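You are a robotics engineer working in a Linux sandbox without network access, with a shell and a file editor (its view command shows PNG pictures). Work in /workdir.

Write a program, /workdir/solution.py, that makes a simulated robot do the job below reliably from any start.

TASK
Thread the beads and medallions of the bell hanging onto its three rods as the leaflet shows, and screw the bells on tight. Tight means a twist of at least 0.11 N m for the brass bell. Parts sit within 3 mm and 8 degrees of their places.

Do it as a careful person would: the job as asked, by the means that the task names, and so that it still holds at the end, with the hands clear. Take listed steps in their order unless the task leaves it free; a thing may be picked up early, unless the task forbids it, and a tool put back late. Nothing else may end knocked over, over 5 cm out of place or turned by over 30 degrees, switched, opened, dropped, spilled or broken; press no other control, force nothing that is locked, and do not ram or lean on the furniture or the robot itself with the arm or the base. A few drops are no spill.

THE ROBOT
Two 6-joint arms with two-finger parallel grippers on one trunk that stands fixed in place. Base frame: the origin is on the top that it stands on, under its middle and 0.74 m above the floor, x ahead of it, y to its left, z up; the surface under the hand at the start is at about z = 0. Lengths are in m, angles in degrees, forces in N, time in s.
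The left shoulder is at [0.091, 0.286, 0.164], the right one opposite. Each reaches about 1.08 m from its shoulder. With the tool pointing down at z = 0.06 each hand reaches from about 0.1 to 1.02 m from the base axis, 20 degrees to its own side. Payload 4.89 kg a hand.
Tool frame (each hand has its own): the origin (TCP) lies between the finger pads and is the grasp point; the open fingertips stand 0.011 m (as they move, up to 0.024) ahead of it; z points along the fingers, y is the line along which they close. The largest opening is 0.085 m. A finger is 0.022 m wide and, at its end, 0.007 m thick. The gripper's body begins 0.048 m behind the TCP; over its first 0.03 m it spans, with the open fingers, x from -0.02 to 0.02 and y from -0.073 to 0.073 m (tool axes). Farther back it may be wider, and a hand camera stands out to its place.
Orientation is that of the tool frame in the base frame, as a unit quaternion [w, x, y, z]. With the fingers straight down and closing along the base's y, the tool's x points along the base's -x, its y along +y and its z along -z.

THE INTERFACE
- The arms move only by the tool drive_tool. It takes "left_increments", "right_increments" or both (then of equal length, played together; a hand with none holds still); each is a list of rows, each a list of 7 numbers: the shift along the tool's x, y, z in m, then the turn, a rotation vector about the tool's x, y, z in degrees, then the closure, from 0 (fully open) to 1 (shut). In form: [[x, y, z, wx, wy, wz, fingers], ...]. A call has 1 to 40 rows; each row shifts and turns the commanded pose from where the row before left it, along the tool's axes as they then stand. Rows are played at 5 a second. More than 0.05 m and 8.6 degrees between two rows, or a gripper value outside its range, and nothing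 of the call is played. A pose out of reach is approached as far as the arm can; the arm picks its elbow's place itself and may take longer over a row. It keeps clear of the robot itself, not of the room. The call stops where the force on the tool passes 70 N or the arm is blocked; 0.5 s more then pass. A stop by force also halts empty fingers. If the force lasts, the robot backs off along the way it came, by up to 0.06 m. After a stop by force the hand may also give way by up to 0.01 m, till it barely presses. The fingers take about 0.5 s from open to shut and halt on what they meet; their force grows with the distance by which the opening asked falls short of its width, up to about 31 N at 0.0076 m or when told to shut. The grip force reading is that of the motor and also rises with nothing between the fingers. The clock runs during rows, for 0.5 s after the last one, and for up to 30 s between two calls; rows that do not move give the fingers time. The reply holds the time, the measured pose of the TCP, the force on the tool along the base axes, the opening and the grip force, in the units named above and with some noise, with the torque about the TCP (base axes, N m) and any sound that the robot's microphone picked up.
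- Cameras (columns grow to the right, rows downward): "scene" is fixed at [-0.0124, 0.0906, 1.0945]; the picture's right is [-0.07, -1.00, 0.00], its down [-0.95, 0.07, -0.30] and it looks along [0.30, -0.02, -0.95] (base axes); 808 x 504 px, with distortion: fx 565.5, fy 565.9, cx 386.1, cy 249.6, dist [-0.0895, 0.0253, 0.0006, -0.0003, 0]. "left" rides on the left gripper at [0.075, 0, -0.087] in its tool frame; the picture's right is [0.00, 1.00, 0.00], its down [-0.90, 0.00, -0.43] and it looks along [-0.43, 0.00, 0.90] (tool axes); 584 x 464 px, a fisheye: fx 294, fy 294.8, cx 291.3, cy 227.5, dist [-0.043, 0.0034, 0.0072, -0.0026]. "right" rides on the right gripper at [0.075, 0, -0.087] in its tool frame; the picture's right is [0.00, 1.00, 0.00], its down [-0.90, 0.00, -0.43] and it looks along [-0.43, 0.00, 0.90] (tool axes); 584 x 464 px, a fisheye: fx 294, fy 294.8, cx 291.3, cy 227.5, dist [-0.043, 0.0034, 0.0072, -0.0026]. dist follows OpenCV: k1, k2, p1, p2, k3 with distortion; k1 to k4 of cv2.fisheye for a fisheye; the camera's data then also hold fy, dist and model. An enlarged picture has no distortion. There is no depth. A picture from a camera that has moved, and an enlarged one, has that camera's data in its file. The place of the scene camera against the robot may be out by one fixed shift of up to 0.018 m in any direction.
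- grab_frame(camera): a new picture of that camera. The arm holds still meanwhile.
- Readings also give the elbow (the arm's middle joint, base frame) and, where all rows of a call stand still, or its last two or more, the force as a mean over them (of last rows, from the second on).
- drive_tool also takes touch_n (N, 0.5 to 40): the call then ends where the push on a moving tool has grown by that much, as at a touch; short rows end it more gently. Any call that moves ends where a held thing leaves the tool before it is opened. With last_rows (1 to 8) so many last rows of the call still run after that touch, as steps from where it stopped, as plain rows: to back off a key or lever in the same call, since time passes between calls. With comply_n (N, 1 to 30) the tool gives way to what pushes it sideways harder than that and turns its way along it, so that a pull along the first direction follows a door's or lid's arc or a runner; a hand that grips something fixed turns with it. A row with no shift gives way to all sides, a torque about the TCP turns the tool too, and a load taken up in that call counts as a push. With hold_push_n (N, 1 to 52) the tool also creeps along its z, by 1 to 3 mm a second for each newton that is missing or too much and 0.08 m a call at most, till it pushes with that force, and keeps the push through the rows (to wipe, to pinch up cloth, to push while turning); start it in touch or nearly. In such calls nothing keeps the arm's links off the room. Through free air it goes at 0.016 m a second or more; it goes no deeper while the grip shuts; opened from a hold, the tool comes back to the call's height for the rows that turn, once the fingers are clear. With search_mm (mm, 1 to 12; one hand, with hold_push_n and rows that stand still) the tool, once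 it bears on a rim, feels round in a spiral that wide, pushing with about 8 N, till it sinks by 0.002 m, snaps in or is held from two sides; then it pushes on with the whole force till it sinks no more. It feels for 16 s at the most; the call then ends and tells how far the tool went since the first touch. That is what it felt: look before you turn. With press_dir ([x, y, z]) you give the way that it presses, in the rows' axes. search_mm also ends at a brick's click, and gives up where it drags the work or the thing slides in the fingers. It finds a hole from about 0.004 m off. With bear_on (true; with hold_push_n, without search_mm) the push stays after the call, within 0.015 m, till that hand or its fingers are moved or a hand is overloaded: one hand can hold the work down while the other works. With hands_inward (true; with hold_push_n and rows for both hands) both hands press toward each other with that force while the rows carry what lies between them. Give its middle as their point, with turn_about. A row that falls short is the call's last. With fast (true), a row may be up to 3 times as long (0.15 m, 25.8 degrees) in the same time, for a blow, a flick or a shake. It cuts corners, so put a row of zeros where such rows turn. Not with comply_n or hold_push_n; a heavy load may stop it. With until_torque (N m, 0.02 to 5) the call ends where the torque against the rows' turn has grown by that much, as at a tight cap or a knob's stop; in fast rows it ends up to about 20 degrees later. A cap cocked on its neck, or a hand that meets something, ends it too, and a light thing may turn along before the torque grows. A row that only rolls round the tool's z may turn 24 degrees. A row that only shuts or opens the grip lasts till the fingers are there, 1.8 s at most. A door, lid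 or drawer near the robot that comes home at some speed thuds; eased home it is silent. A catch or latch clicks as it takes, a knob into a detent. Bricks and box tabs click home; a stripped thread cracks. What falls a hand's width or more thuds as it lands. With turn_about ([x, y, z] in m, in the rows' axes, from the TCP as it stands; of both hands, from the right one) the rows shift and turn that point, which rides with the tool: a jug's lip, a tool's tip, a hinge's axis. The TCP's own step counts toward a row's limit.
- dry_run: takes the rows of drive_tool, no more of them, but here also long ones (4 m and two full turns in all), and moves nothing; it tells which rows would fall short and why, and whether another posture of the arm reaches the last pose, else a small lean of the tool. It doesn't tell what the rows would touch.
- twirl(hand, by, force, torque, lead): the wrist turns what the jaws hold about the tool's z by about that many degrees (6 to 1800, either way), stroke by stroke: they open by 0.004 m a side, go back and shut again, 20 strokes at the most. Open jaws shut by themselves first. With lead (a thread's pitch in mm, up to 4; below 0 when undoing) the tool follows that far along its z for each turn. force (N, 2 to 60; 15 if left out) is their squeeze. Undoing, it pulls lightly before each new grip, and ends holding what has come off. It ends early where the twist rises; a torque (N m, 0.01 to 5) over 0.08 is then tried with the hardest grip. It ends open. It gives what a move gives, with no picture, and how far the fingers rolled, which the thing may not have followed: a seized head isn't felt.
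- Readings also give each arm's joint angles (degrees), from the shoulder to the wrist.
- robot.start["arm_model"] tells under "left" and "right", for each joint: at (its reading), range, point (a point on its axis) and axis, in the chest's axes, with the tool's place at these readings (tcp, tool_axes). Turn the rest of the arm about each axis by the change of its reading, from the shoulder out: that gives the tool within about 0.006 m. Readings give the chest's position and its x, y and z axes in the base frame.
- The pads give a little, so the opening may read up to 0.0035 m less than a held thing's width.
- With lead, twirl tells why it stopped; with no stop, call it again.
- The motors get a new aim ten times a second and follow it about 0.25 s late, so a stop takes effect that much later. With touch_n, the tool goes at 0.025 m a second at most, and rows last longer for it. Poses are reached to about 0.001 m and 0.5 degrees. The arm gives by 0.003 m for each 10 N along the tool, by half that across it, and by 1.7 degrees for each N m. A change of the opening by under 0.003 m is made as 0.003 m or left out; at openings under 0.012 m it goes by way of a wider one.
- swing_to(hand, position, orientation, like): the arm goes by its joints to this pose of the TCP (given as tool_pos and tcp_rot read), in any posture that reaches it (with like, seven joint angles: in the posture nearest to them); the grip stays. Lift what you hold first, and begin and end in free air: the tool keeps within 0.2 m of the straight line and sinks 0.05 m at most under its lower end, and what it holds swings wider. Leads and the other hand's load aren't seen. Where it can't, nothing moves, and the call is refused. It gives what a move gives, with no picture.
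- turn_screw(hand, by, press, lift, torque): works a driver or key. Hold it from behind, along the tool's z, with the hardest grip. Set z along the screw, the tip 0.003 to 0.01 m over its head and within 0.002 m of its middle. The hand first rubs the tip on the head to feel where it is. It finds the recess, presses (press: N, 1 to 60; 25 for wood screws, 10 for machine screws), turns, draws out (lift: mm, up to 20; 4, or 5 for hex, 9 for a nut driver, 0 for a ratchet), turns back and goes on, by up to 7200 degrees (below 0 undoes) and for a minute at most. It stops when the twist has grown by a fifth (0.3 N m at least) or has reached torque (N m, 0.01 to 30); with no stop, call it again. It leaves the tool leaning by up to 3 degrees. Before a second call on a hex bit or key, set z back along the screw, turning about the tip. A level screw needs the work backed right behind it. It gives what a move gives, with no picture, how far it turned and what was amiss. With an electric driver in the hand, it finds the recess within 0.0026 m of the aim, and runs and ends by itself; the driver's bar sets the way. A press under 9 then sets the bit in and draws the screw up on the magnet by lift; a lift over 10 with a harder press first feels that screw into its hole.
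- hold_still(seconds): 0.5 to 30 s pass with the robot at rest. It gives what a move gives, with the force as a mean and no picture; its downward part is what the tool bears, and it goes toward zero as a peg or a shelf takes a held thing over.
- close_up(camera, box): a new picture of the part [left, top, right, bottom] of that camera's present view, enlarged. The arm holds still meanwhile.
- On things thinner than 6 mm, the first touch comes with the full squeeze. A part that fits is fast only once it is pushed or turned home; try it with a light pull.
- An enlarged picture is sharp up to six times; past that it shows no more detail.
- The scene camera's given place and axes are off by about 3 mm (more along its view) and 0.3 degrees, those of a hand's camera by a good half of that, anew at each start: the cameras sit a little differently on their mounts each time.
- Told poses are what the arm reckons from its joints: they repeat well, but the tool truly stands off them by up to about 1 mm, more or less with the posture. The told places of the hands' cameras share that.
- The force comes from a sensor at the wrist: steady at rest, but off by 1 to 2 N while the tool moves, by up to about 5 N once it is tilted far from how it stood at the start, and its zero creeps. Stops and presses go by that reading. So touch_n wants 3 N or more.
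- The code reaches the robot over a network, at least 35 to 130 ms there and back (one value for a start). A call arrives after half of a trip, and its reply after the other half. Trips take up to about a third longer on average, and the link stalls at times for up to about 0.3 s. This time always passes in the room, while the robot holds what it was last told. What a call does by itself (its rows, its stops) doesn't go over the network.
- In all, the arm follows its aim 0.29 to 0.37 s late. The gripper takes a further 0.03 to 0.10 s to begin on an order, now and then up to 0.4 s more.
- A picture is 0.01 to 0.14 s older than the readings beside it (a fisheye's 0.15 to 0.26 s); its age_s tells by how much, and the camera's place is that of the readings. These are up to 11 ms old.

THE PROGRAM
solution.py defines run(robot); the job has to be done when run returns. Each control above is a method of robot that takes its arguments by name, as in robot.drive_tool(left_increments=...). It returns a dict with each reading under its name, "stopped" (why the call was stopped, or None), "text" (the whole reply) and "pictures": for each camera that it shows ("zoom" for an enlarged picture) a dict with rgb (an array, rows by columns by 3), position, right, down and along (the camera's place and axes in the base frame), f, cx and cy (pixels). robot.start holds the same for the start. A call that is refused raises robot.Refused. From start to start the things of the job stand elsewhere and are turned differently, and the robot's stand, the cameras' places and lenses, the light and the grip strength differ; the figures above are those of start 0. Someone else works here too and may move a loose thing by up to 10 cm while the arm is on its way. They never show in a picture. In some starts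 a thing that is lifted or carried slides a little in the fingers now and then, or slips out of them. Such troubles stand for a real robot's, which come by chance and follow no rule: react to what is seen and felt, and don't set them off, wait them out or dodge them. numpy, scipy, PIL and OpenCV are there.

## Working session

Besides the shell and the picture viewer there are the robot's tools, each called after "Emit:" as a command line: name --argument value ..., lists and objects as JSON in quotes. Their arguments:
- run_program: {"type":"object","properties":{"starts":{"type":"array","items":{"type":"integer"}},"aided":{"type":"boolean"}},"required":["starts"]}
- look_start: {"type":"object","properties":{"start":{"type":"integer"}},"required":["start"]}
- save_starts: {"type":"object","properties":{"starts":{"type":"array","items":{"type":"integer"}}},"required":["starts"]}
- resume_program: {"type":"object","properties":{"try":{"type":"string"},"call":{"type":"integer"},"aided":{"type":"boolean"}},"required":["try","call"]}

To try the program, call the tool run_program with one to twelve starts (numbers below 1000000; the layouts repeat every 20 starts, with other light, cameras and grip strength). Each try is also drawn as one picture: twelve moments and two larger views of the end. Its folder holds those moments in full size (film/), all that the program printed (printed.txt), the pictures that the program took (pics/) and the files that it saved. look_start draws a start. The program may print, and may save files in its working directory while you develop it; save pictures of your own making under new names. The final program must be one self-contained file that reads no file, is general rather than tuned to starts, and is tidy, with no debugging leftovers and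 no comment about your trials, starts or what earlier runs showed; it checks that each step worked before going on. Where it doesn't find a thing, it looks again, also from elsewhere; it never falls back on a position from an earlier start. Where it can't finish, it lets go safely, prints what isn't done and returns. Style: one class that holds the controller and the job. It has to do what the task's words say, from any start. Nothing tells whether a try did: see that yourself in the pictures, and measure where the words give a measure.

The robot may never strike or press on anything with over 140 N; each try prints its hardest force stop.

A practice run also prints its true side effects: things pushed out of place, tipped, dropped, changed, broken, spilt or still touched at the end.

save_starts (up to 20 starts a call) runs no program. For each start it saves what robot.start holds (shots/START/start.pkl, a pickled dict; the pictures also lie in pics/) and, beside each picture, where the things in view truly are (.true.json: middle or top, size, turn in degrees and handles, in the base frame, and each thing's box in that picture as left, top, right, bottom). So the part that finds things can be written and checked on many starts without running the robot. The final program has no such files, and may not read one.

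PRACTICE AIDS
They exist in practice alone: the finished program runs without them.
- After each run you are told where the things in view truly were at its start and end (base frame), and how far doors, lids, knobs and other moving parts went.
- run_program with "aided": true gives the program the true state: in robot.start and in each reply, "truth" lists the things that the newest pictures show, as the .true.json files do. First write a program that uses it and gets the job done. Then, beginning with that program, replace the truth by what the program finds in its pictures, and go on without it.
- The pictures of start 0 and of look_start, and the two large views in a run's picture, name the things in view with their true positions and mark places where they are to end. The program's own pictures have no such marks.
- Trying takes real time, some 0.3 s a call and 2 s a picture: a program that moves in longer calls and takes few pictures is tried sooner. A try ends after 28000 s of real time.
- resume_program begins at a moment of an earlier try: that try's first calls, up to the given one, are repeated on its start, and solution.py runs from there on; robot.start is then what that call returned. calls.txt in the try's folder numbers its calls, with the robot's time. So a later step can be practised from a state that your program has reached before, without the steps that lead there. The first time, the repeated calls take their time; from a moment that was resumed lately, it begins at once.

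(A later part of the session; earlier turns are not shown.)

```bash
cd /workdir/runs; python3 -c "
import cv2,numpy as np
def H(ims,h=584): return np.hstack([cv2.resize(i,(int(i.shape[1]*h/i.shape[0]),h),interpolation=cv2.INTER_CUBIC) for i in ims])
a=[cv2.imread(f'003_start{s}/leafz.png')[::-1,::-1] for s in (0,8,17)]
cv2.imwrite('/workdir/w/a.png',H(a))
a=[cv2.imread(f'003_start8/{n}.png') for n in ['trayz','barz','bar2z']]
print([i.shape for i in a])
cv2.imwrite('/workdir/w/b.png',H(a))
a=[cv2.imread(f'003_start8/{n}.png') for n in ['bar','beads','beadsz']]
cv2.imwrite('/workdir/w/c.png',H(a,464))
"
```

```text
[(584, 584, 3), (584, 584, 3), (584, 584, 3)]
```

View /workdir/w/a.png

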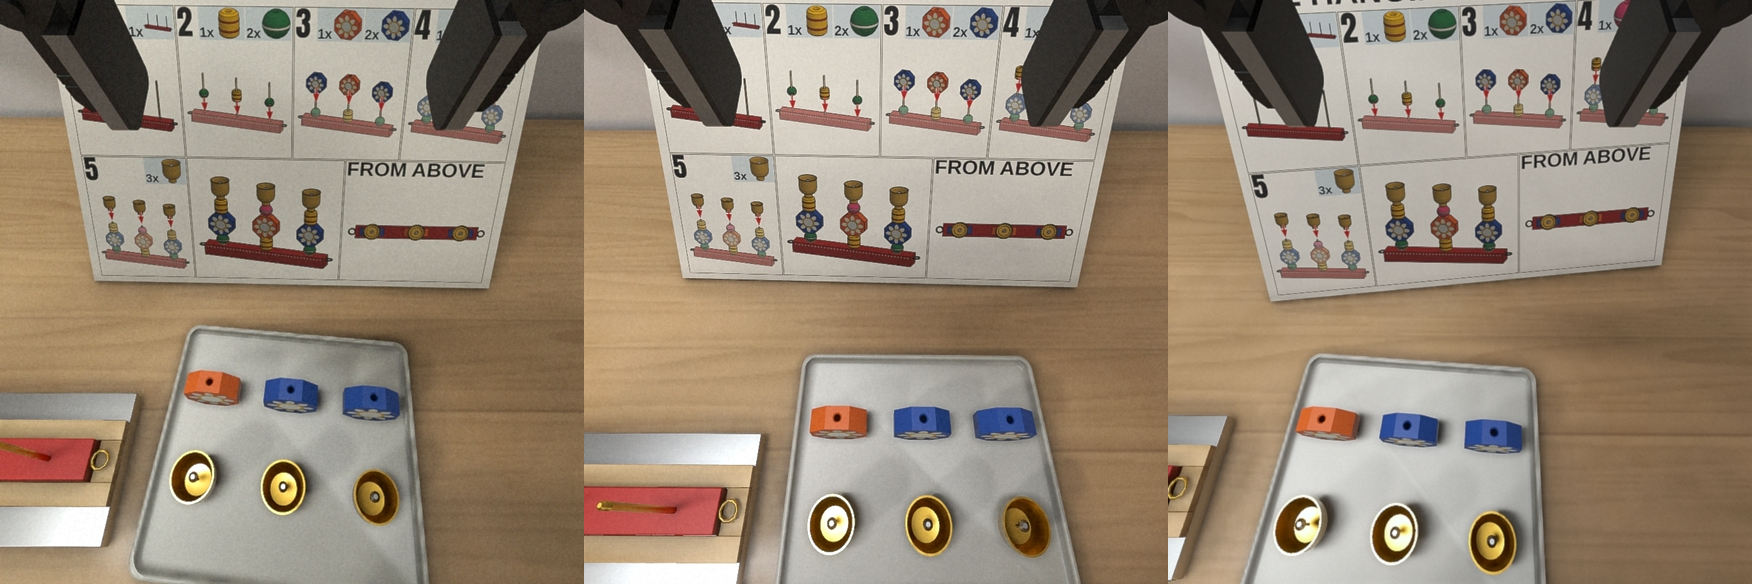

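View /workdir/w/b.png

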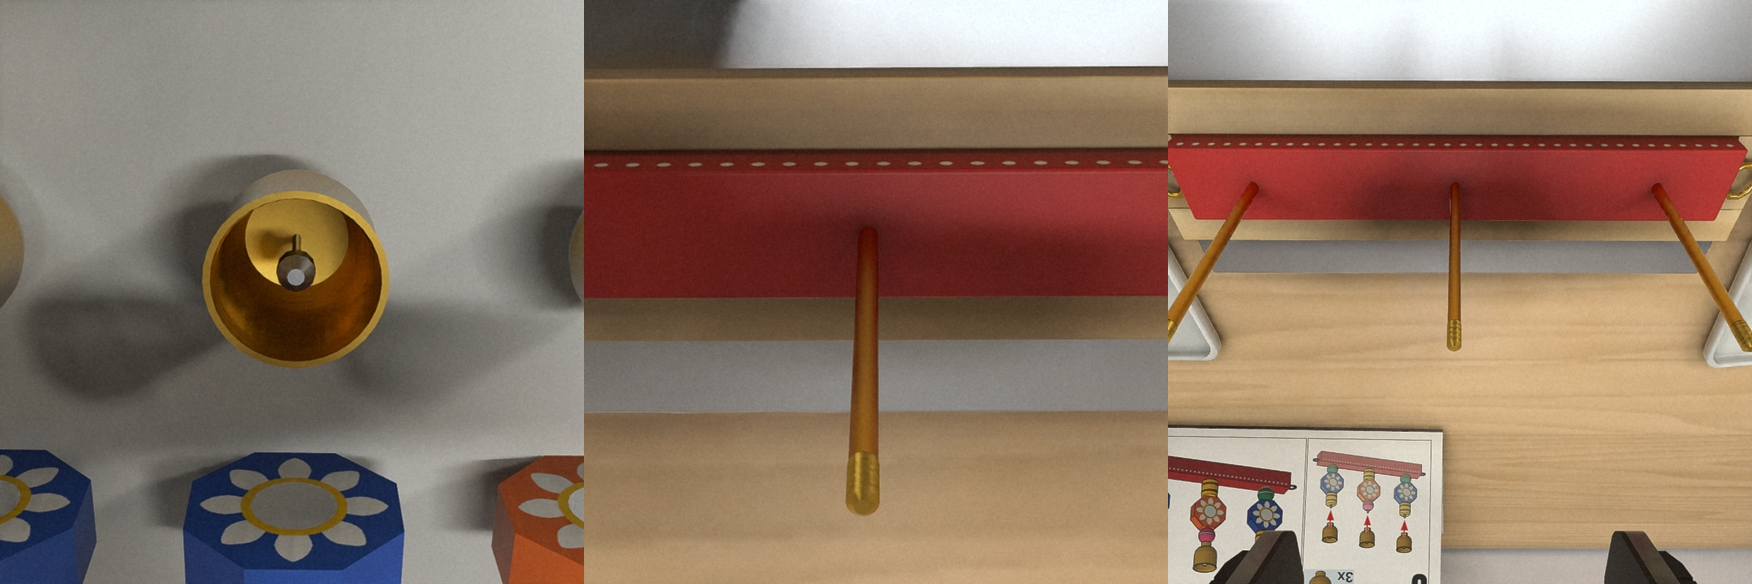

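View /workdir/w/c.png

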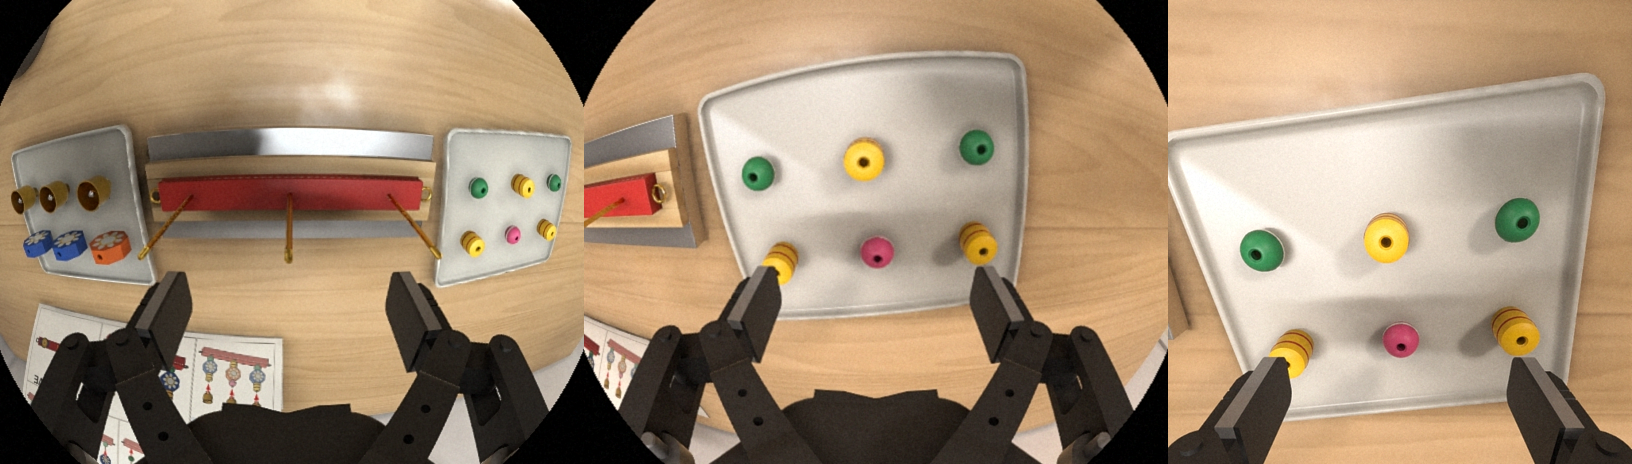

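```bash
cd /workdir; cat > w/cam.py <<'EOF'
import numpy as np, cv2, pickle
def load(p):
    return pickle.load(open(p,'rb'))
def axes(pic): return np.array([pic['right'],pic['down'],pic['along']],float)
def ray(pic,uv):
    uv=np.atleast_2d(np.array(uv,float))
    K=np.array([[pic['f'],0,pic['cx']],[0,pic.get('fy',pic['f']),pic['cy']],[0,0,1]])
    m=pic.get('model')
    if m=='fisheye': n=cv2.fisheye.undistortPoints(uv[:,None],K,np.array(pic['dist'],float))[:,0]
    elif m=='radial': n=cv2.undistortPoints(uv[:,None],K,np.array(pic['dist'],float))[:,0]
    else: n=(uv-K[:2,2])/pic['f']
    return np.c_[n,np.ones(len(n))]@axes(pic)
def hit(pic,uv,val,ax=2):
    d=ray(pic,uv); p=np.array(pic['position'])
    return p+d*((val-p[ax])/d[:,ax])[:,None]
def proj(pic,P):
    c=(np.atleast_2d(P)-pic['position'])@axes(pic).T
    n=c[:,:2]/c[:,2:]
    m=pic.get('model')
    if m=='fisheye':
        r=np.linalg.norm(n,axis=1)+1e-12; th=np.arctan(r); k=pic['dist']
        n=n*(th*(1+k[0]*th**2+k[1]*th**4+k[2]*th**6+k[3]*th**8)/r)[:,None]
    return n*[pic['f'],pic.get('fy',pic['f'])]+[pic['cx'],pic['cy']]
EOF
cd w; python3 -c "
from cam import *
np.set_printoptions(precision=4,suppress=True)
p,r=load('../runs/003_start8/barz.pkl'); print({k:v for k,v in p.items() if k!='rgb'})
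print('tip',hit(p,[[279,500],[262,495],[296,495],[279,452]],0.295,0))
print('base',hit(p,[[284,232],[275,240],[294,240]],0.295,0))
print('bar edges z=.037',hit(p,[[284,170],[284,298]],0.037))
p,r=load('../runs/003_start8/bar2z.pkl')
print('bases',hit(p,[[85,187],[287,187],[490,187]],0.295,0),hit(p,[[286,344]],0.295,0))
p,r=load('../runs/003_start8/trayz.pkl')
print('rim',hit(p,[[202,278],[211,278],[381,278],[389,278],[296,191],[296,367]],0.042))
print(hit(p,[[184,520],[404,520]],0.036))
p,r=load('../runs/003_start8/beadsz.pkl'); print(p['f'],p['rgb'].shape)
im=p['rgb'][240:470,230:350,::-1]
cv2.imwrite('a.png',cv2.resize(im,None,fx=4,fy=4,interpolation=cv2.INTER_CUBIC))
"

```

```text
{'position': array([ 0.2189, -0.0788,  0.2569]), 'right': array([ 0.0073,  1.    , -0.0007]), 'down': array([ 0.9002, -0.0063,  0.4354]), 'along': array([ 0.4354, -0.0038, -0.9002]), 'f': 1187.8, 'cx': 288.8, 'cy': 367.7, 'age_s': 0.224}
tip [[ 0.295  -0.0806  0.1359]
 [ 0.295  -0.0827  0.1347]
 [ 0.295  -0.0786  0.1348]
 [ 0.295  -0.0807  0.1244]]
base [[ 0.295  -0.0804  0.0395]
 [ 0.295  -0.0821  0.044 ]
 [ 0.295  -0.0785  0.0441]]
bar edges z=.037 [[ 0.2835 -0.0803  0.037 ]
 [ 0.3098 -0.0806  0.037 ]]
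bases [[ 0.295  -0.1602  0.0398]
 [ 0.295  -0.0795  0.0397]
 [ 0.295   0.002   0.0396]] [[ 0.295  -0.0797  0.1341]]
rim [[ 0.2882 -0.3527  0.042 ]
 [ 0.2882 -0.3511  0.042 ]
 [ 0.2881 -0.3219  0.042 ]
 [ 0.2881 -0.3205  0.042 ]
 [ 0.273  -0.3365  0.042 ]
 [ 0.305  -0.3365  0.042 ]]
[[ 0.342  -0.3591  0.036 ]
 [ 0.3417 -0.3147  0.036 ]]
397.6 (584, 584, 3)
```

```bash
cd /workdir; cat > w/base.py <<'EOF'
import numpy as np, cv2, json, pickle
from scipy.spatial.transform import Rotation as Rot
np.set_printoptions(precision=4,suppress=True,linewidth=200)
LOG=open('log.txt','w')
def log(*a): print(*a,file=LOG,flush=True)
def down(yaw=0.0, pitch=0.0):
    R0 = np.array([[-1,0,0],[0,1,0],[0,0,-1.0]])
    return Rot.from_euler('z', yaw, degrees=True).as_matrix() @ R0 @ Rot.from_euler('y', pitch, degrees=True).as_matrix()
def qmat(q):
    return Rot.from_quat([q[1],q[2],q[3],q[0]]).as_matrix()
def extra(rep):
    return [l for l in rep['text'].split('\n') if not any(l.startswith(k) for k in ('clock','left_','right_','chest','truth')) and 'joints allow' not in l]
class Ctl:
    def __init__(s, robot):
        s.r = robot; s.last = robot.start; s.grip = {'left':0.0,'right':0.0}; s.n=0; s.truth=robot.start.get('truth')
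    def pose(s,h):
        return np.array(s.last[h+'_tool_pos']), qmat(s.last[h+'_tcp_rot'])
    def rows(s,h,p,R,step=0.04,ang=8.0,grip=None,tail=0):
        p0,R0 = s.pose(h)
        if R is None: R=R0
        rv = Rot.from_matrix(R0.T@R).as_rotvec()
        n = int(max(1,np.ceil(np.linalg.norm(np.array(p)-p0)/step),np.ceil(np.degrees(np.linalg.norm(rv))/ang)))
        g = s.grip[h] if grip is None else grip
        s.grip[h]=g
        out=[];Rc=R0
        for i in range(n):
            d = Rc.T@((np.array(p)-p0)/n)
            out.append([*map(float,d),*map(float,np.degrees(rv)/n),g])
            Rc = Rc@Rot.from_rotvec(rv/n).as_matrix()
        return out+[[0,0,0,0,0,0,g]]*tail
    def rep(s,h,tag,p=None,R=None):
        q,Q=s.pose(h); L=s.last
        e='' if p is None else f"err {np.round((q-p)*1e3,1)}"
        if R is not None: e+=f" rot {np.round(np.degrees(Rot.from_matrix(Q@R.T).as_rotvec()),1)}"
        log(f"{L['clock']:.1f}",tag,h[0],q,e,'F',L[h+'_ft_force'],'T',L[h+'_torque'],'gap',L[h+'_finger_gap'],L[h+'_finger_force'],L['stopped'] or '',extra(L) or '')
    def go(s,h,p,R=None,step=0.04,ang=8.0,grip=None,tail=0,**kw):
        rows=s.rows(h,p,R,step,ang,grip,tail)
        for i in range(0,len(rows),40):
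            s.last = s.r.drive_tool(**{h+'_increments':rows[i:i+40]},**kw)
        s.rep(h,'go',np.array(p),R)
        return s.last
    def raw(s,h,rows,**kw):
        s.last = s.r.drive_tool(**{h+'_increments':rows},**kw); s.grip[h]=rows[-1][6]
        s.rep(h,'raw')
    def fingers(s,h,gap):
        s.raw(h,[[0,0,0,0,0,0,float(np.clip(1-gap/0.085,0,1))]]*2)
    def shot(s,cam,name,box=None):
        rep = s.r.grab_frame(camera=cam) if box is None else s.r.close_up(camera=cam,box=box)
        pic = rep['pictures']['zoom' if box else cam]
        s.truth=rep.get('truth')
        pickle.dump((pic,{k:v for k,v in rep.items() if k!='pictures'}),open(name+'.pkl','wb'))
        cv2.imwrite(name+'.png',pic['rgb'][:,:,::-1])
        return pic
    def things(s,key):
        return sorted([t for t in s.truth if key in t['name']],key=lambda t:-t['centre'][1])
    def show(s,key):
        for t in s.things(key): log('    truth',t)
EOF
cat w/base.py > solution.py; cat >> solution.py <<'EOF'

def run(robot):
    c=Ctl(robot)
    h='right'
    c.go(h,[0.33,-0.2,0.36],down(0))
    P=np.array([0.245,-0.13,0.2])
    for k in range(5): c.go(h,P,down(0))
    for k in range(3): c.raw(h,[[0,0,0,0,0,0,0]])
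    for k in range(4): c.raw(h,[[0.0002,0,0,0,0,0,0]])
    for k in range(4): c.raw(h,[[0,0,0.003,0,0,0,0]])
    for k in range(2): c.raw(h,[[0,0,-0.003,0,0,0,0]]*4)
    for k in range(2): c.raw(h,[[0,0,0.003,0,0,0,0]]*4,touch_n=4)
    c.last=robot.hold_still(seconds=1); c.rep(h,'hold')
    c.go(h,[0.3,-0.3,0.25],down(0))
    for yaw in (0,90,-90,179):
        for p in ([0.229,-0.334,0.03],[0.229,-0.40,0.03],[0.229,-0.466,0.03],[0.29,-0.466,0.03],[0.229,-0.40,0.2]):
            r=robot.dry_run(right_increments=c.rows(h,p,down(yaw),step=0.5,ang=60))
            log(yaw,p,r['text'][:400])
    for g in (0.06,0.04,0.03,0.022,0.016,0.0):
        c.fingers(h,g)
        c.shot(h,f'g{g}')
EOF
```

```text
(no output)
```

Emit:
run_program --starts '[3]' --aided true

```text
start 3: the program ran to its end; ended at 34 s after 55 calls; force stops 0; side effects: none; picture: runs/004_start3/film.png
truly, at the start (base frame, m): green round bead middle [0.234, 0.199, 0.015], turned -86.0 degrees; blue mirror medallion middle [0.291, -0.4, 0.027], turned -90.0 degrees; yellow barrel bead middle [0.295, 0.203, 0.018], turned -86.0 degrees; yellow barrel bead middle [0.238, 0.133, 0.018], turned -86.0 degrees; orange mirror medallion middle [0.291, -0.334, 0.027], turned -90.0 degrees; pink round bead middle [0.3, 0.137, 0.015], turned -86.0 degrees; green round bead middle [0.242, 0.067, 0.015], turned -86.0 degrees; blue mirror medallion middle [0.291, -0.466, 0.027], turned -90.0 degrees; yellow barrel bead middle [0.304, 0.071, 0.018], turned -86.0 degrees; brass bell middle [0.229, -0.334, 0.024], turned -90.0 degrees; brass bell middle [0.229, -0.4, 0.024], turned -90.0 degrees; brass bell middle [0.229, -0.466, 0.024], turned -90.0 degrees; bell hanging leaflet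 middle [0.515, -0.445, 0.133], turned -93.0 degrees; hanger bar middle [0.245, -0.13, 0.076], turned -90.0 degrees; bell tray middle [0.26, -0.4, 0.007], turned -90.0 degrees; bead bar holder middle [0.245, -0.13, 0.014], turned -90.0 degrees
truly, at the end (base frame, m): green round bead middle [0.234, 0.199, 0.015], turned -86.0 degrees; blue mirror medallion middle [0.291, -0.4, 0.027], turned -90.0 degrees; yellow barrel bead middle [0.295, 0.203, 0.018], turned -86.0 degrees; yellow barrel bead middle [0.238, 0.133, 0.018], turned -86.0 degrees; orange mirror medallion middle [0.291, -0.334, 0.027], turned -90.0 degrees; pink round bead middle [0.3, 0.137, 0.015], turned -86.0 degrees; green round bead middle [0.242, 0.067, 0.015], turned -86.0 degrees; blue mirror medallion middle [0.291, -0.466, 0.027], turned -90.0 degrees; yellow barrel bead middle [0.304, 0.071, 0.018], turned -86.0 degrees; brass bell middle [0.229, -0.334, 0.024], turned -90.0 degrees; brass bell middle [0.229, -0.4, 0.024], turned -90.0 degrees; brass bell middle [0.229, -0.466, 0.024], turned -90.0 degrees; bell tray middle [0.26, -0.4, 0.007], turned -90.0 degrees; hanger bar middle [0.245, -0.13, 0.076], turned -90.0 degrees; bead bar holder middle [0.245, -0.13, 0.014], turned -90.0 degrees; bell hanging leaflet middle [0.515, -0.445, 0.133], turned -93.0 degrees
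```

```bash
cd /workdir; cat runs/004_start3/log.txt
```

```text
1.6 go r [ 0.3292 -0.1996  0.3597] err [-0.8  0.4 -0.3] rot [-0.2 -0.3  0. ] F [-0.3, -0.4, 0.1] T [0.06, -0.04, 0.01] gap 0.0852 0.1  ['head pan, tilt: [-20.5, 65.0]']
3.5 go r [ 0.2448 -0.1293  0.2013] err [-0.2  0.7  1.3] rot [0.3 0.3 0.1] F [-0.3, 0.1, 0.0] T [-0.02, -0.06, 0.0] gap 0.0852 0.1  ['head pan, tilt: [-20.5, 65.0]']
4.3 go r [ 0.2447 -0.13    0.2005] err [-0.3  0.   0.5] rot [-0.3  0.   0. ] F [-0.2, 0.5, -0.3] T [-0.08, -0.03, -0.02] gap 0.0852 0.0  ['head pan, tilt: [-20.5, 65.0]']
5.2 go r [ 0.2455 -0.1306  0.1995] err [ 0.5 -0.6 -0.5] rot [ 0.2 -0.1  0.1] F [-0.3, 0.6, 0.2] T [-0.1, -0.05, -0.01] gap 0.0852 0.1  ['head pan, tilt: [-20.5, 65.0]']
6.0 go r [ 0.2448 -0.1294  0.2003] err [-0.2  0.6  0.3] rot [ 0.1 -0.2  0.1] F [-0.1, -0.1, 0.1] T [0.01, -0.01, 0.01] gap 0.0852 0.0  ['head pan, tilt: [-20.5, 65.0]']
6.8 go r [ 0.2445 -0.1304  0.1989] err [-0.5 -0.4 -1.1] rot [-0.1  0.5 -0.5] F [0.3, -0.2, -0.2] T [0.03, 0.06, 0.01] gap 0.0852 0.0  ['head pan, tilt: [-20.5, 65.0]']
7.7 raw r [ 0.2445 -0.1304  0.199 ]  F [0.1, -0.2, 0.0] T [0.02, 0.02, 0.01] gap 0.0852 0.1  ['head pan, tilt: [-20.5, 65.0]']
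8.5 raw r [ 0.2445 -0.1304  0.199 ]  F [0.1, -0.2, -0.5] T [0.02, 0.04, 0.01] gap 0.0852 0.1  ['head pan, tilt: [-20.5, 65.0]']
9.4 raw r [ 0.2445 -0.1304  0.199 ]  F [0.2, -0.1, -0.1] T [0.01, 0.05, 0.01] gap 0.0852 0.0  ['head pan, tilt: [-20.5, 65.0]']
10.2 raw r [ 0.2445 -0.1304  0.199 ]  F [0.2, 0.0, -0.1] T [0.0, 0.06, 0.01] gap 0.0852 0.0  ['head pan, tilt: [-20.5, 65.0]']
11.1 raw r [ 0.2445 -0.1304  0.199 ]  F [0.2, -0.4, -0.1] T [0.05, 0.05, 0.01] gap 0.0852 0.1  ['head pan, tilt: [-20.5, 65.0]']
11.9 raw r [ 0.2445 -0.1304  0.199 ]  F [0.5, -0.1, -0.1] T [0.01, 0.09, 0.01] gap 0.0852 0.1  ['head pan, tilt: [-20.5, 65.0]']
12.8 raw r [ 0.2445 -0.1304  0.199 ]  F [0.3, -0.1, -0.2] T [0.01, 0.07, 0.01] gap 0.0852 0.1  ['head pan, tilt: [-20.5, 65.0]']
13.6 raw r [ 0.2447 -0.1301  0.1972]  F [-0.1, 0.0, 0.1] T [0.01, -0.01, 0.0] gap 0.0852 0.1  ['head pan, tilt: [-20.5, 65.0]']
14.5 raw r [ 0.2447 -0.1301  0.1939]  F [-0.3, 0.1, -0.3] T [-0.02, -0.03, 0.01] gap 0.0852 0.0  ['head pan, tilt: [-20.5, 65.0]']
15.3 raw r [ 0.2447 -0.1301  0.1907]  F [-0.3, 0.2, -0.1] T [-0.04, -0.04, -0.01] gap 0.0852 0.1  ['head pan, tilt: [-20.5, 65.0]']
16.2 raw r [ 0.2446 -0.13    0.1875]  F [-0.1, -0.2, 0.0] T [0.04, -0.01, -0.01] gap 0.0852 0.1  ['head pan, tilt: [-20.5, 65.0]']
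17.6 raw r [ 0.2443 -0.1302  0.1996]  F [0.0, -0.3, -0.2] T [0.04, 0.02, 0.0] gap 0.0852 0.0  ['head pan, tilt: [-20.5, 65.0]']
19.1 raw r [ 0.2442 -0.1304  0.2112]  F [0.2, 0.3, -0.3] T [-0.02, 0.0, -0.03] gap 0.0852 0.1  ['head pan, tilt: [-20.5, 65.0]']
20.5 raw r [ 0.2449 -0.1302  0.1995]  F [0.3, 0.2, 0.0] T [-0.01, 0.03, -0.02] gap 0.0852 0.1  ['head pan, tilt: [-20.5, 65.0]']
22.0 raw r [ 0.2448 -0.1298  0.1877]  F [0.1, -0.1, 0.1] T [0.0, 0.04, 0.02] gap 0.0852 0.0  ['head pan, tilt: [-20.5, 65.0]']
23.5 hold r [ 0.2447 -0.1298  0.1878]  F [-0.1, -0.3, 0.1] T [0.04, 0.01, 0.01] gap 0.0852 0.0  ['head pan, tilt: [-20.5, 65.0]']
25.2 go r [ 0.2992 -0.3001  0.2497] err [-0.8 -0.1 -0.3] rot [0.1 0.1 0.1] F [0.2, -0.2, -0.5] T [-0.01, 0.04, -0.02] gap 0.0852 0.0  ['head pan, tilt: [-20.5, 65.0]']
0 [0.229, -0.334, 0.03] right hand would fall short: row 1 (row 1: the arm would meet the robot's body; short by 0.082 m and 0.0 degrees; no clear posture reaches the last pose from here; it does with the tool turned by [-11.0, 11.0, 0.0] degrees about the base axes)
0 [0.229, -0.4, 0.03] right hand would fall short: row 1 (row 1: the arm would meet the robot's body; short by 0.103 m and 0.0 degrees; no clear posture reaches the last pose from here; it does with the tool turned by [0.0, 15.0, 0.0] degrees about the base axes)
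0 [0.229, -0.466, 0.03] right hand would fall short: row 1 (row 1: the arm would meet the robot's body; short by 0.104 m and 0.0 degrees; no clear posture reaches the last pose from here; it does with the tool turned by [0.0, 15.0, 0.0] degrees about the base axes)
0 [0.29, -0.466, 0.03] right hand would fall short: row 1 (row 1: the arm would meet the robot's body; short by 0.019 m and 0.0 degrees; no clear posture reaches the last pose from here; it does with the tool turned by [-11.0, 11.0, 0.0] degrees about the base axes)
0 [0.229, -0.4, 0.2] right hand would fall short: row 1 (row 1: the arm would meet the robot's body; short by 0.015 m and 0.0 degrees; no clear posture reaches the last pose from here; it does with the tool turned by [-15.0, 0.0, 0.0] degrees about the base axes)
90 [0.229, -0.334, 0.03] right hand would fall short: row 2 (row 2: the arm would meet the robot's body; short by 0.06 m and 23.0 degrees; no clear posture reaches the last pose from here; it does with the tool turned by [-11.0, -11.0, 0.0] degrees about the base axes)
90 [0.229, -0.4, 0.03] right hand would fall short: row 2 (row 2: the arm would meet the robot's body; short by 0.113 m and 40.0 degrees; no clear posture reaches the last pose from here; it does with the tool turned by [0.0, 15.0, 0.0] degrees about the base axes)
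90 [0.229, -0.466, 0.03] right hand would fall short: row 1, 2 (row 1: the arm would meet the robot's body; short by 0.004 m and 1.0 degrees; no clear posture reaches the last pose from here; it does with the tool turned by [0.0, 15.0, 0.0] degrees about the base axes)
90 [0.29, -0.466, 0.03] right hand would fall short: row 2 (row 2: the arm would meet the robot's body; short by 0.019 m and 6.0 degrees; no clear posture reaches the last pose from here; it does with the tool turned by [-11.0, -11.0, 0.0] degrees about the base axes)
90 [0.229, -0.4, 0.2] right hand would fall short: row 2 (row 2: the arm would meet the robot's body; short by 0.026 m and 18.0 degrees; no clear posture reaches the last pose from here; it does with the tool turned by [-15.0, 0.0, 0.0] degrees about the base axes)
-90 [0.229, -0.334, 0.03] right hand would fall short: row 2 (row 2: the arm would meet the robot's body; short by 0.041 m and 16.0 degrees; no clear posture reaches the last pose from here; it does with the tool turned by [0.0, 15.0, 0.0] degrees about the base axes)
-90 [0.229, -0.4, 0.03] right hand would fall short: row 2 (row 2: the arm would meet the robot's body; short by 0.096 m and 34.0 degrees; no clear posture reaches the last pose from here; it does with the tool turned by [0.0, 15.0, 0.0] degrees about the base axes)
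-90 [0.229, -0.466, 0.03] right hand would fall short: row 2 (row 2: the arm would meet the robot's body; short by 0.133 m and 43.0 degrees; no clear posture reaches the last pose from here; it does with the tool turned by [0.0, 15.0, 0.0] degrees about the base axes)
-90 [0.29, -0.466, 0.03] right hand would fall short: row 2 (row 2: the arm would meet the robot's body; short by 0.019 m and 6.0 degrees; no clear posture reaches the last pose from here; it does with the tool turned by [0.0, 15.0, 0.0] degrees about the base axes)
-90 [0.229, -0.4, 0.2] right hand would fall short: row 2 (row 2: the arm would meet the robot's body; short by 0.015 m and 11.0 degrees; no clear posture reaches the last pose from here; it does with the tool turned by [0.0, 15.0, 0.0] degrees about the base axes)
179 [0.229, -0.334, 0.03] right hand would fall short: row 3 (row 3: the arm would meet the robot's body; short by 0.041 m and 32.0 degrees; no clear posture reaches the last pose from here; it does with the tool turned by [-11.0, -10.0, 0.0] degrees about the base axes)
179 [0.229, -0.4, 0.03] right hand would fall short: row 3 (row 3: the arm would meet the robot's body; short by 0.073 m and 53.0 degrees; no clear posture reaches the last pose from here; it does with the tool turned by [-15.0, 0.0, 0.0] degrees about the base axes)
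179 [0.229, -0.466, 0.03] right hand would fall short: row 2, 3 (row 2: the arm would meet the robot's body; short by 0.007 m and 4.0 degrees; no clear posture reaches the last pose from here; it does with the tool turned by [-15.0, 0.0, 0.0] degrees about the base axes)
179 [0.29, -0.466, 0.03] right hand would fall short: row 3 (row 3: joint 6 at its end (1 is at the shoulder); short by 0.062 m and 40.0 degrees; no clear posture reaches the last pose from here; it does with the tool turned by [15.0, 0.0, 0.0] degrees about the base axes)
179 [0.229, -0.4, 0.2] right hand would fall short: row 3 (row 3: joint 6 at its end (1 is at the shoulder); short by 0.028 m and 36.0 degrees; no clear posture reaches the last pose from here; it does with the tool turned by [-15.0, 0.0, 0.0] degrees about the base axes)
27.6 raw r [ 0.2992 -0.3002  0.2497]  F [0.2, 0.2, -0.3] T [-0.06, 0.03, 0.0] gap 0.06 0.0  ['head pan, tilt: [-20.5, 65.0]']
28.9 raw r [ 0.2992 -0.3002  0.2496]  F [0.0, 0.1, -0.1] T [-0.05, 0.01, -0.01] gap 0.0401 0.1  ['head pan, tilt: [-20.5, 65.0]']
30.2 raw r [ 0.2992 -0.3002  0.2496]  F [0.1, 0.2, -0.3] T [-0.05, 0.01, -0.01] gap 0.03 0.1  ['head pan, tilt: [-20.5, 65.0]']
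31.5 raw r [ 0.2992 -0.3002  0.2496]  F [-0.2, 0.0, -0.1] T [-0.03, -0.03, 0.0] gap 0.0221 0.1  ['head pan, tilt: [-20.5, 65.0]']
32.9 raw r [ 0.2992 -0.3002  0.2495]  F [0.4, 0.3, -0.2] T [-0.08, 0.06, 0.0] gap 0.0161 0.0  ['head pan, tilt: [-20.5, 65.0]']
34.2 raw r [ 0.2992 -0.3001  0.2495]  F [0.0, 0.2, -0.3] T [-0.05, 0.0, 0.0] gap 0.0 31.8  ['head pan, tilt: [-20.5, 65.0]']
```

```bash
cd /workdir; sed -i "s/('clock','left_','right_','chest','truth')/('clock','left_','right_','chest','truth','head')/" w/base.py; cat w/base.py > solution.py; cat >> solution.py <<'EOF'

def run(robot):
    c=Ctl(robot)
    h='left'
    c.go('right',[0.33,-0.4,0.40],down(0))
    c.go('right',[0.25,-0.75,0.35],down(0))
    P=np.array([0.245,-0.13,0.2])
    c.go(h,[0.3,0,0.3],down(0))
    c.go(h,P,down(0))
    p0,R0=c.pose(h); cum=np.zeros(3)
    def t(d,n=1,rot=(0,0,0),**kw):
        nonlocal cum
        a,_=c.pose(h)
        c.last=robot.drive_tool(left_increments=[[d[0]/1e3,d[1]/1e3,d[2]/1e3,*rot,0]]*n,**kw)
        b,R=c.pose(h); cum=cum+np.array(d)*n
        log(d,n,rot,'moved',np.round(R0.T@(b-a)*1e3,1),'cumerr',np.round(R0.T@(b-p0)*1e3-cum,1),'rot',np.round(np.degrees(Rot.from_matrix(R0.T@R).as_rotvec()),1),c.last['left_joint angles'])
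    for s in (0.3,0.5,1,2):
        for k in range(3): t((s,0,0))
        for k in range(3): t((-s,0,0))
    for k in range(3): t((0,0.5,0))
    for k in range(3): t((0,-0.5,0))
    for k in range(3): t((0,0,-5),2)
    for k in range(3): t((0,0,5),2)
    for k in range(3): t((0,0,0),1,(0.2,0,0))
    c.go(h,[0.3,-0.25,0.25],down(0))
    for yaw in (0,90,-90,-45):
        for p in ([0.229,-0.334,0.03],[0.229,-0.40,0.03],[0.229,-0.466,0.03],[0.29,-0.466,0.03],[0.229,-0.466,0.2]):
            r=robot.dry_run(left_increments=c.rows(h,p,down(yaw),step=0.5,ang=60))
            log(yaw,p,r['text'][:150])
    log(r)
EOF
```

```text
(no output)
```

Emit:
run_program --starts '[3]' --aided true

```text
start 3: the program ran to its end; ended at 45 s after 64 calls; force stops 0; side effects: none; picture: runs/005_start3/film.png
truly, at the start (base frame, m): green round bead middle [0.234, 0.199, 0.015], turned -86.0 degrees; blue mirror medallion middle [0.291, -0.4, 0.027], turned -90.0 degrees; yellow barrel bead middle [0.295, 0.203, 0.018], turned -86.0 degrees; yellow barrel bead middle [0.238, 0.133, 0.018], turned -86.0 degrees; orange mirror medallion middle [0.291, -0.334, 0.027], turned -90.0 degrees; pink round bead middle [0.3, 0.137, 0.015], turned -86.0 degrees; green round bead middle [0.242, 0.067, 0.015], turned -86.0 degrees; blue mirror medallion middle [0.291, -0.466, 0.027], turned -90.0 degrees; yellow barrel bead middle [0.304, 0.071, 0.018], turned -86.0 degrees; brass bell middle [0.229, -0.334, 0.024], turned -90.0 degrees; brass bell middle [0.229, -0.4, 0.024], turned -90.0 degrees; brass bell middle [0.229, -0.466, 0.024], turned -90.0 degrees; bell hanging leaflet middle [0.515, -0.445, 0.133], turned -93.0 degrees; hanger bar middle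 [0.245, -0.13, 0.076], turned -90.0 degrees; bell tray middle [0.26, -0.4, 0.007], turned -90.0 degrees; bead bar holder middle [0.245, -0.13, 0.014], turned -90.0 degrees
truly, at the end (base frame, m): green round bead middle [0.234, 0.199, 0.015], turned -86.0 degrees; blue mirror medallion middle [0.291, -0.4, 0.027], turned -90.0 degrees; yellow barrel bead middle [0.295, 0.203, 0.018], turned -86.0 degrees; yellow barrel bead middle [0.238, 0.133, 0.018], turned -86.0 degrees; orange mirror medallion middle [0.291, -0.334, 0.027], turned -90.0 degrees; pink round bead middle [0.3, 0.137, 0.015], turned -86.0 degrees; green round bead middle [0.242, 0.067, 0.015], turned -86.0 degrees; blue mirror medallion middle [0.291, -0.466, 0.027], turned -90.0 degrees; yellow barrel bead middle [0.304, 0.071, 0.018], turned -86.0 degrees; brass bell middle [0.229, -0.334, 0.024], turned -90.0 degrees; brass bell middle [0.229, -0.4, 0.024], turned -90.0 degrees; brass bell middle [0.229, -0.466, 0.024], turned -90.0 degrees; hanger bar middle [0.245, -0.13, 0.076], turned -90.0 degrees; bead bar holder middle [0.245, -0.13, 0.014], turned -90.0 degrees; bell tray middle [0.26, -0.4, 0.007], turned -90.0 degrees; bead tray middle [0.269, 0.135, 0.007], turned -86.0 degrees
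```

```bash
cd /workdir; cat runs/005_start3/log.txt | cut -c1-260
```

```text
1.9 go r [ 0.3296 -0.3995  0.4002] err [-0.4  0.5  0.2] rot [ 0.  -0.2  0.1] F [-0.1, 0.1, -0.3] T [-0.02, 0.01, 0.0] gap 0.0852 0.1  
4.7 go r [ 0.2486 -0.7502  0.35  ] err [-1.4 -0.2  0. ] rot [0.  0.1 0. ] F [0.2, 0.1, -0.3] T [-0.02, 0.06, -0.02] gap 0.0852 0.1  
6.9 go l [0.2995 0.0003 0.2994] err [-0.5  0.3 -0.6] rot [ 0.1 -0.2  0. ] F [-0.1, -0.1, 0.6] T [0.01, -0.02, 0.01] gap 0.0852 0.0  
8.6 go l [ 0.2453 -0.1304  0.2009] err [ 0.3 -0.4  0.9] rot [0.1 0.1 0. ] F [0.3, 0.0, 0.3] T [-0.01, 0.05, 0.01] gap 0.0852 0.1  
(0.3, 0, 0) 1 (0, 0, 0) moved [-0.   0.1  0.1] cumerr [-0.3  0.1  0.1] rot [0.2 0.  0. ] [58.0, 13.1, 0.0, 97.0, 110.2, 89.8, 58.0]
(0.3, 0, 0) 1 (0, 0, 0) moved [0. 0. 0.] cumerr [-0.6  0.1  0.1] rot [0.2 0.  0. ] [58.0, 13.1, 0.0, 97.0, 110.2, 89.8, 58.0]
(0.3, 0, 0) 1 (0, 0, 0) moved [1.  0.2 0. ] cumerr [0.1 0.3 0.1] rot [0.2 0.  0. ] [58.1, 13.1, 0.0, 97.1, 110.2, 89.8, 58.1]
(-0.3, 0, 0) 1 (0, 0, 0) moved [-0.   0.1  0. ] cumerr [0.4 0.4 0.1] rot [0.2 0.  0. ] [58.0, 13.1, 0.0, 97.1, 110.2, 89.8, 58.1]
(-0.3, 0, 0) 1 (0, 0, 0) moved [-0.8 -0.3 -0.2] cumerr [-0.1  0.1 -0.1] rot [0.2 0.  0. ] [58.0, 13.1, 0.0, 97.0, 110.2, 89.8, 58.0]
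(-0.3, 0, 0) 1 (0, 0, 0) moved [0. 0. 0.] cumerr [ 0.2  0.1 -0.1] rot [0.2 0.  0. ] [58.0, 13.1, 0.0, 97.0, 110.2, 89.8, 58.0]
(0.5, 0, 0) 1 (0, 0, 0) moved [0. 0. 0.] cumerr [-0.3  0.1 -0.1] rot [0.2 0.  0. ] [58.0, 13.1, 0.0, 97.0, 110.2, 89.8, 58.0]
(0.5, 0, 0) 1 (0, 0, 0) moved [0.9 0.5 0.2] cumerr [0.1 0.6 0.1] rot [0.2 0.  0. ] [58.1, 13.1, 0.0, 97.1, 110.2, 89.8, 58.1]
(0.5, 0, 0) 1 (0, 0, 0) moved [0. 0. 0.] cumerr [-0.4  0.6  0.1] rot [0.2 0.  0. ] [58.1, 13.1, 0.0, 97.1, 110.2, 89.8, 58.1]
(-0.5, 0, 0) 1 (0, 0, 0) moved [0. 0. 0.] cumerr [0.1 0.6 0.1] rot [0.2 0.  0. ] [58.1, 13.1, 0.0, 97.1, 110.2, 89.8, 58.1]
(-0.5, 0, 0) 1 (0, 0, 0) moved [-0.8 -0.4  0.1] cumerr [-0.2  0.2  0.2] rot [0.2 0.  0. ] [58.0, 13.1, 0.0, 97.0, 110.2, 89.8, 58.0]
(-0.5, 0, 0) 1 (0, 0, 0) moved [0. 0. 0.] cumerr [0.3 0.2 0.2] rot [0.2 0.  0. ] [58.0, 13.1, 0.0, 97.0, 110.2, 89.8, 58.0]
(1, 0, 0) 1 (0, 0, 0) moved [0.8 0.2 0. ] cumerr [0.1 0.4 0.2] rot [0.2 0.  0. ] [58.1, 13.1, 0.0, 97.1, 110.2, 89.8, 58.1]
(1, 0, 0) 1 (0, 0, 0) moved [ 1.5 -0.5  0.2] cumerr [ 0.6 -0.1  0.4] rot [0.2 0.  0. ] [58.2, 13.1, 0.0, 97.1, 110.2, 89.9, 58.2]
(1, 0, 0) 1 (0, 0, 0) moved [0.5 0.3 0.2] cumerr [0.1 0.2 0.6] rot [0.2 0.  0. ] [58.2, 13.0, 0.0, 97.2, 110.2, 89.8, 58.3]
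(-1, 0, 0) 1 (0, 0, 0) moved [-0.5 -0.3 -0.1] cumerr [ 0.6 -0.1  0.5] rot [0.2 0.  0. ] [58.2, 13.1, 0.0, 97.1, 110.2, 89.8, 58.2]
(-1, 0, 0) 1 (0, 0, 0) moved [-1.2  0.6 -0.1] cumerr [0.4 0.5 0.4] rot [0.2 0.  0. ] [58.1, 13.1, 0.0, 97.1, 110.2, 89.8, 58.1]
(-1, 0, 0) 1 (0, 0, 0) moved [-1.3 -0.4  0.1] cumerr [0.1 0.1 0.5] rot [0.2 0.  0. ] [58.0, 13.2, 0.0, 97.0, 110.2, 89.8, 58.0]
(2, 0, 0) 1 (0, 0, 0) moved [ 2.2 -0.4  0. ] cumerr [ 0.3 -0.3  0.5] rot [0.2 0.  0. ] [58.2, 13.1, 0.0, 97.1, 110.3, 89.8, 58.2]
(2, 0, 0) 1 (0, 0, 0) moved [1.1 0.6 0.3] cumerr [-0.6  0.3  0.8] rot [0.2 0.  0. ] [58.3, 13.0, 0.0, 97.2, 110.3, 89.8, 58.3]
(2, 0, 0) 1 (0, 0, 0) moved [ 2.4 -0.3 -0.5] cumerr [-0.2 -0.   0.3] rot [0.2 0.  0. ] [58.5, 12.9, 0.0, 97.3, 110.3, 89.9, 58.5]
(-2, 0, 0) 1 (0, 0, 0) moved [-2.1  0.4 -0.7] cumerr [-0.3  0.4 -0.4] rot [0.2 0.  0. ] [58.3, 12.9, 0.0, 97.2, 110.2, 89.8, 58.3]
(-2, 0, 0) 1 (0, 0, 0) moved [-1.9  0.1  0.3] cumerr [-0.2  0.5 -0.1] rot [0.2 0.  0. ] [58.1, 13.0, 0.0, 97.1, 110.1, 89.8, 58.1]
(-2, 0, 0) 1 (0, 0, 0) moved [-1.8 -0.6 -0.1] cumerr [ 0.  -0.1 -0.2] rot [0.2 0.  0. ] [58.0, 13.2, 0.0, 96.9, 110.1, 89.8, 58.0]
(0, 0.5, 0) 1 (0, 0, 0) moved [-0.6  0.9  0.1] cumerr [-0.6  0.3 -0.1] rot [0.2 0.  0. ] [57.9, 13.1, 0.0, 97.1, 110.2, 89.8, 57.9]
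(0, 0.5, 0) 1 (0, 0, 0) moved [0. 0. 0.] cumerr [-0.6 -0.2 -0.1] rot [0.2 0.  0. ] [57.9, 13.1, 0.0, 97.1, 110.2, 89.8, 57.9]
(0, 0.5, 0) 1 (0, 0, 0) moved [0.6 1.4 0.1] cumerr [-0.   0.7  0. ] rot [0.2 0.  0. ] [57.9, 12.9, 0.0, 97.3, 110.2, 89.8, 57.9]
(0, -0.5, 0) 1 (0, 0, 0) moved [ 0.4 -1.  -0.1] cumerr [ 0.4  0.2 -0.1] rot [0.2 0.  0. ] [58.0, 13.0, 0.0, 97.2, 110.2, 89.8, 58.0]
(0, -0.5, 0) 1 (0, 0, 0) moved [0. 0. 0.] cumerr [ 0.4  0.7 -0.1] rot [0.2 0.  0. ] [58.0, 13.0, 0.0, 97.2, 110.2, 89.8, 58.0]
(0, -0.5, 0) 1 (0, 0, 0) moved [-0.4 -1.2  0.4] cumerr [-0.  -0.   0.3] rot [0.2 0.  0. ] [58.0, 13.2, 0.0, 96.9, 110.1, 89.8, 58.0]
(0, 0, -5) 2 (0, 0, 0) moved [ -0.2  -0.4 -10. ] cumerr [-0.2 -0.4  0.3] rot [0.2 0.  0. ] [58.0, 12.7, 0.0, 96.0, 108.8, 89.8, 58.0]
(0, 0, -5) 2 (0, 0, 0) moved [  0.3   0.4 -10.5] cumerr [ 0.1  0.  -0.2] rot [0.2 0.  0. ] [58.0, 12.3, 0.0, 95.0, 107.3, 89.8, 58.0]
(0, 0, -5) 2 (0, 0, 0) moved [ 0.1  0.2 -9.6] cumerr [0.3 0.3 0.2] rot [0.2 0.  0. ] [58.0, 11.9, 0.0, 94.0, 105.9, 89.8, 58.0]
(0, 0, 5) 2 (0, 0, 0) moved [-0.  -0.1  9.7] cumerr [ 0.2  0.1 -0.1] rot [0.2 0.  0. ] [58.0, 12.3, 0.0, 95.0, 107.3, 89.8, 58.0]
(0, 0, 5) 2 (0, 0, 0) moved [-0.1 -0.2 10. ] cumerr [ 0.1 -0.1 -0.1] rot [0.2 0.  0. ] [58.0, 12.7, 0.0, 96.0, 108.7, 89.8, 58.0]
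(0, 0, 5) 2 (0, 0, 0) moved [ 0.3 -0.   9.9] cumerr [ 0.4 -0.1 -0.2] rot [0.2 0.  0. ] [58.0, 13.1, 0.0, 97.0, 110.1, 89.8, 58.0]
(0, 0, 0) 1 (0.2, 0, 0) moved [ 0.   0.  -0.2] cumerr [ 0.4 -0.1 -0.4] rot [0.2 0.  0. ] [58.0, 13.1, 0.0, 97.0, 110.1, 89.8, 58.0]
(0, 0, 0) 1 (0.2, 0, 0) moved [-0.2  0.  -0. ] cumerr [ 0.2 -0.1 -0.4] rot [0.7 0.1 0. ] [57.8, 12.9, 0.0, 97.3, 110.6, 89.5, 57.8]
(0, 0, 0) 1 (0.2, 0, 0) moved [ 0.1 -0.   0. ] cumerr [ 0.3 -0.1 -0.4] rot [0.7 0.1 0. ] [57.8, 12.9, 0.0, 97.3, 110.6, 89.4, 57.9]
43.8 go l [ 0.2651 -0.1739  0.2187] err [-34.9  76.1 -31.3] rot [-0.5  0.2  0. ] F [-0.4, 0.0, 0.2] T [0.01, -0.04, 0.01] gap 0.0852 0.0  ['left hand out of reach, approached as far as the arm can: row 2 (row 2: the arm would meet the other arm; short by 0.019
0 [0.229, -0.334, 0.03] left hand would fall short: row 1 (row 1: the arm would meet the other arm; short by 0.249 m and 0.0 degrees; no clear posture reaches the last pose f
0 [0.229, -0.4, 0.03] left hand would fall short: row 1 (row 1: the arm would meet the other arm; short by 0.295 m and 0.0 degrees; no clear posture reaches the last pose f
0 [0.229, -0.466, 0.03] left hand would fall short: row 1 (row 1: the arm would meet the other arm; short by 0.35 m and 0.0 degrees; no clear posture reaches the last pose fr
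0 [0.29, -0.466, 0.03] left hand would fall short: row 1 (row 1: the arm would meet the other arm; short by 0.347 m and 0.0 degrees; no clear posture reaches the last pose f
0 [0.229, -0.466, 0.2] left hand would fall short: row 1 (row 1: the arm would meet the other arm; short by 0.295 m and 0.0 degrees; no clear posture reaches the last pose f
90 [0.229, -0.334, 0.03] left hand would fall short: row 1, 2 (row 1: the arm would meet the other arm; short by 0.124 m and 45.0 degrees; no clear posture reaches the last po
90 [0.229, -0.4, 0.03] left hand would fall short: row 1, 2 (row 1: the arm would meet the other arm; short by 0.147 m and 45.0 degrees; no clear posture reaches the last po
90 [0.229, -0.466, 0.03] left hand would fall short: row 1, 2 (row 1: the arm would meet the other arm; short by 0.174 m and 45.0 degrees; no clear posture reaches the last po
90 [0.29, -0.466, 0.03] left hand would fall short: row 1, 2 (row 1: the arm would meet the other arm; short by 0.173 m and 45.0 degrees; no clear posture reaches the last po
90 [0.229, -0.466, 0.2] left hand would fall short: row 1, 2 (row 1: the arm would meet the other arm; short by 0.147 m and 46.0 degrees; no clear posture reaches the last po
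-90 [0.229, -0.334, 0.03] left hand would fall short: row 1, 2 (row 1: the arm would meet the other arm; short by 0.124 m and 45.0 degrees; no clear posture reaches the last po
-90 [0.229, -0.4, 0.03] left hand would fall short: row 1, 2 (row 1: the arm would meet the other arm; short by 0.147 m and 45.0 degrees; no clear posture reaches the last po
-90 [0.229, -0.466, 0.03] left hand would fall short: row 1, 2 (row 1: the arm would meet the other arm; short by 0.174 m and 45.0 degrees; no clear posture reaches the last po
-90 [0.29, -0.466, 0.03] left hand would fall short: row 1, 2 (row 1: the arm would meet the other arm; short by 0.173 m and 45.0 degrees; no clear posture reaches the last po
-90 [0.229, -0.466, 0.2] left hand would fall short: row 1, 2 (row 1: the arm would meet the other arm; short by 0.147 m and 46.0 degrees; no clear posture reaches the last po
-45 [0.229, -0.334, 0.03] left hand would fall short: row 1 (row 1: the arm would meet the other arm; short by 0.249 m and 45.0 degrees; no clear posture reaches the last pose 
-45 [0.229, -0.4, 0.03] left hand would fall short: row 1 (row 1: the arm would meet the other arm; short by 0.295 m and 45.0 degrees; no clear posture reaches the last pose 
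-45 [0.229, -0.466, 0.03] left hand would fall short: row 1 (row 1: the arm would meet the other arm; short by 0.35 m and 45.0 degrees; no clear posture reaches the last pose f
-45 [0.29, -0.466, 0.03] left hand would fall short: row 1 (row 1: the arm would meet the other arm; short by 0.347 m and 45.0 degrees; no clear posture reaches the last pose 
-45 [0.229, -0.466, 0.2] left hand would fall short: row 1 (row 1: the arm would meet the other arm; short by 0.295 m and 46.0 degrees; no clear posture reaches the last pose 
{'stopped': None, 'text': 'left hand would fall short: row 1 (row 1: the arm would meet the other arm; short by 0.295 m and 46.0 degrees; no clear posture reaches the last pose from here)', 'left hand would fall short': 'row 1 (row 1: the arm would meet the ot
```

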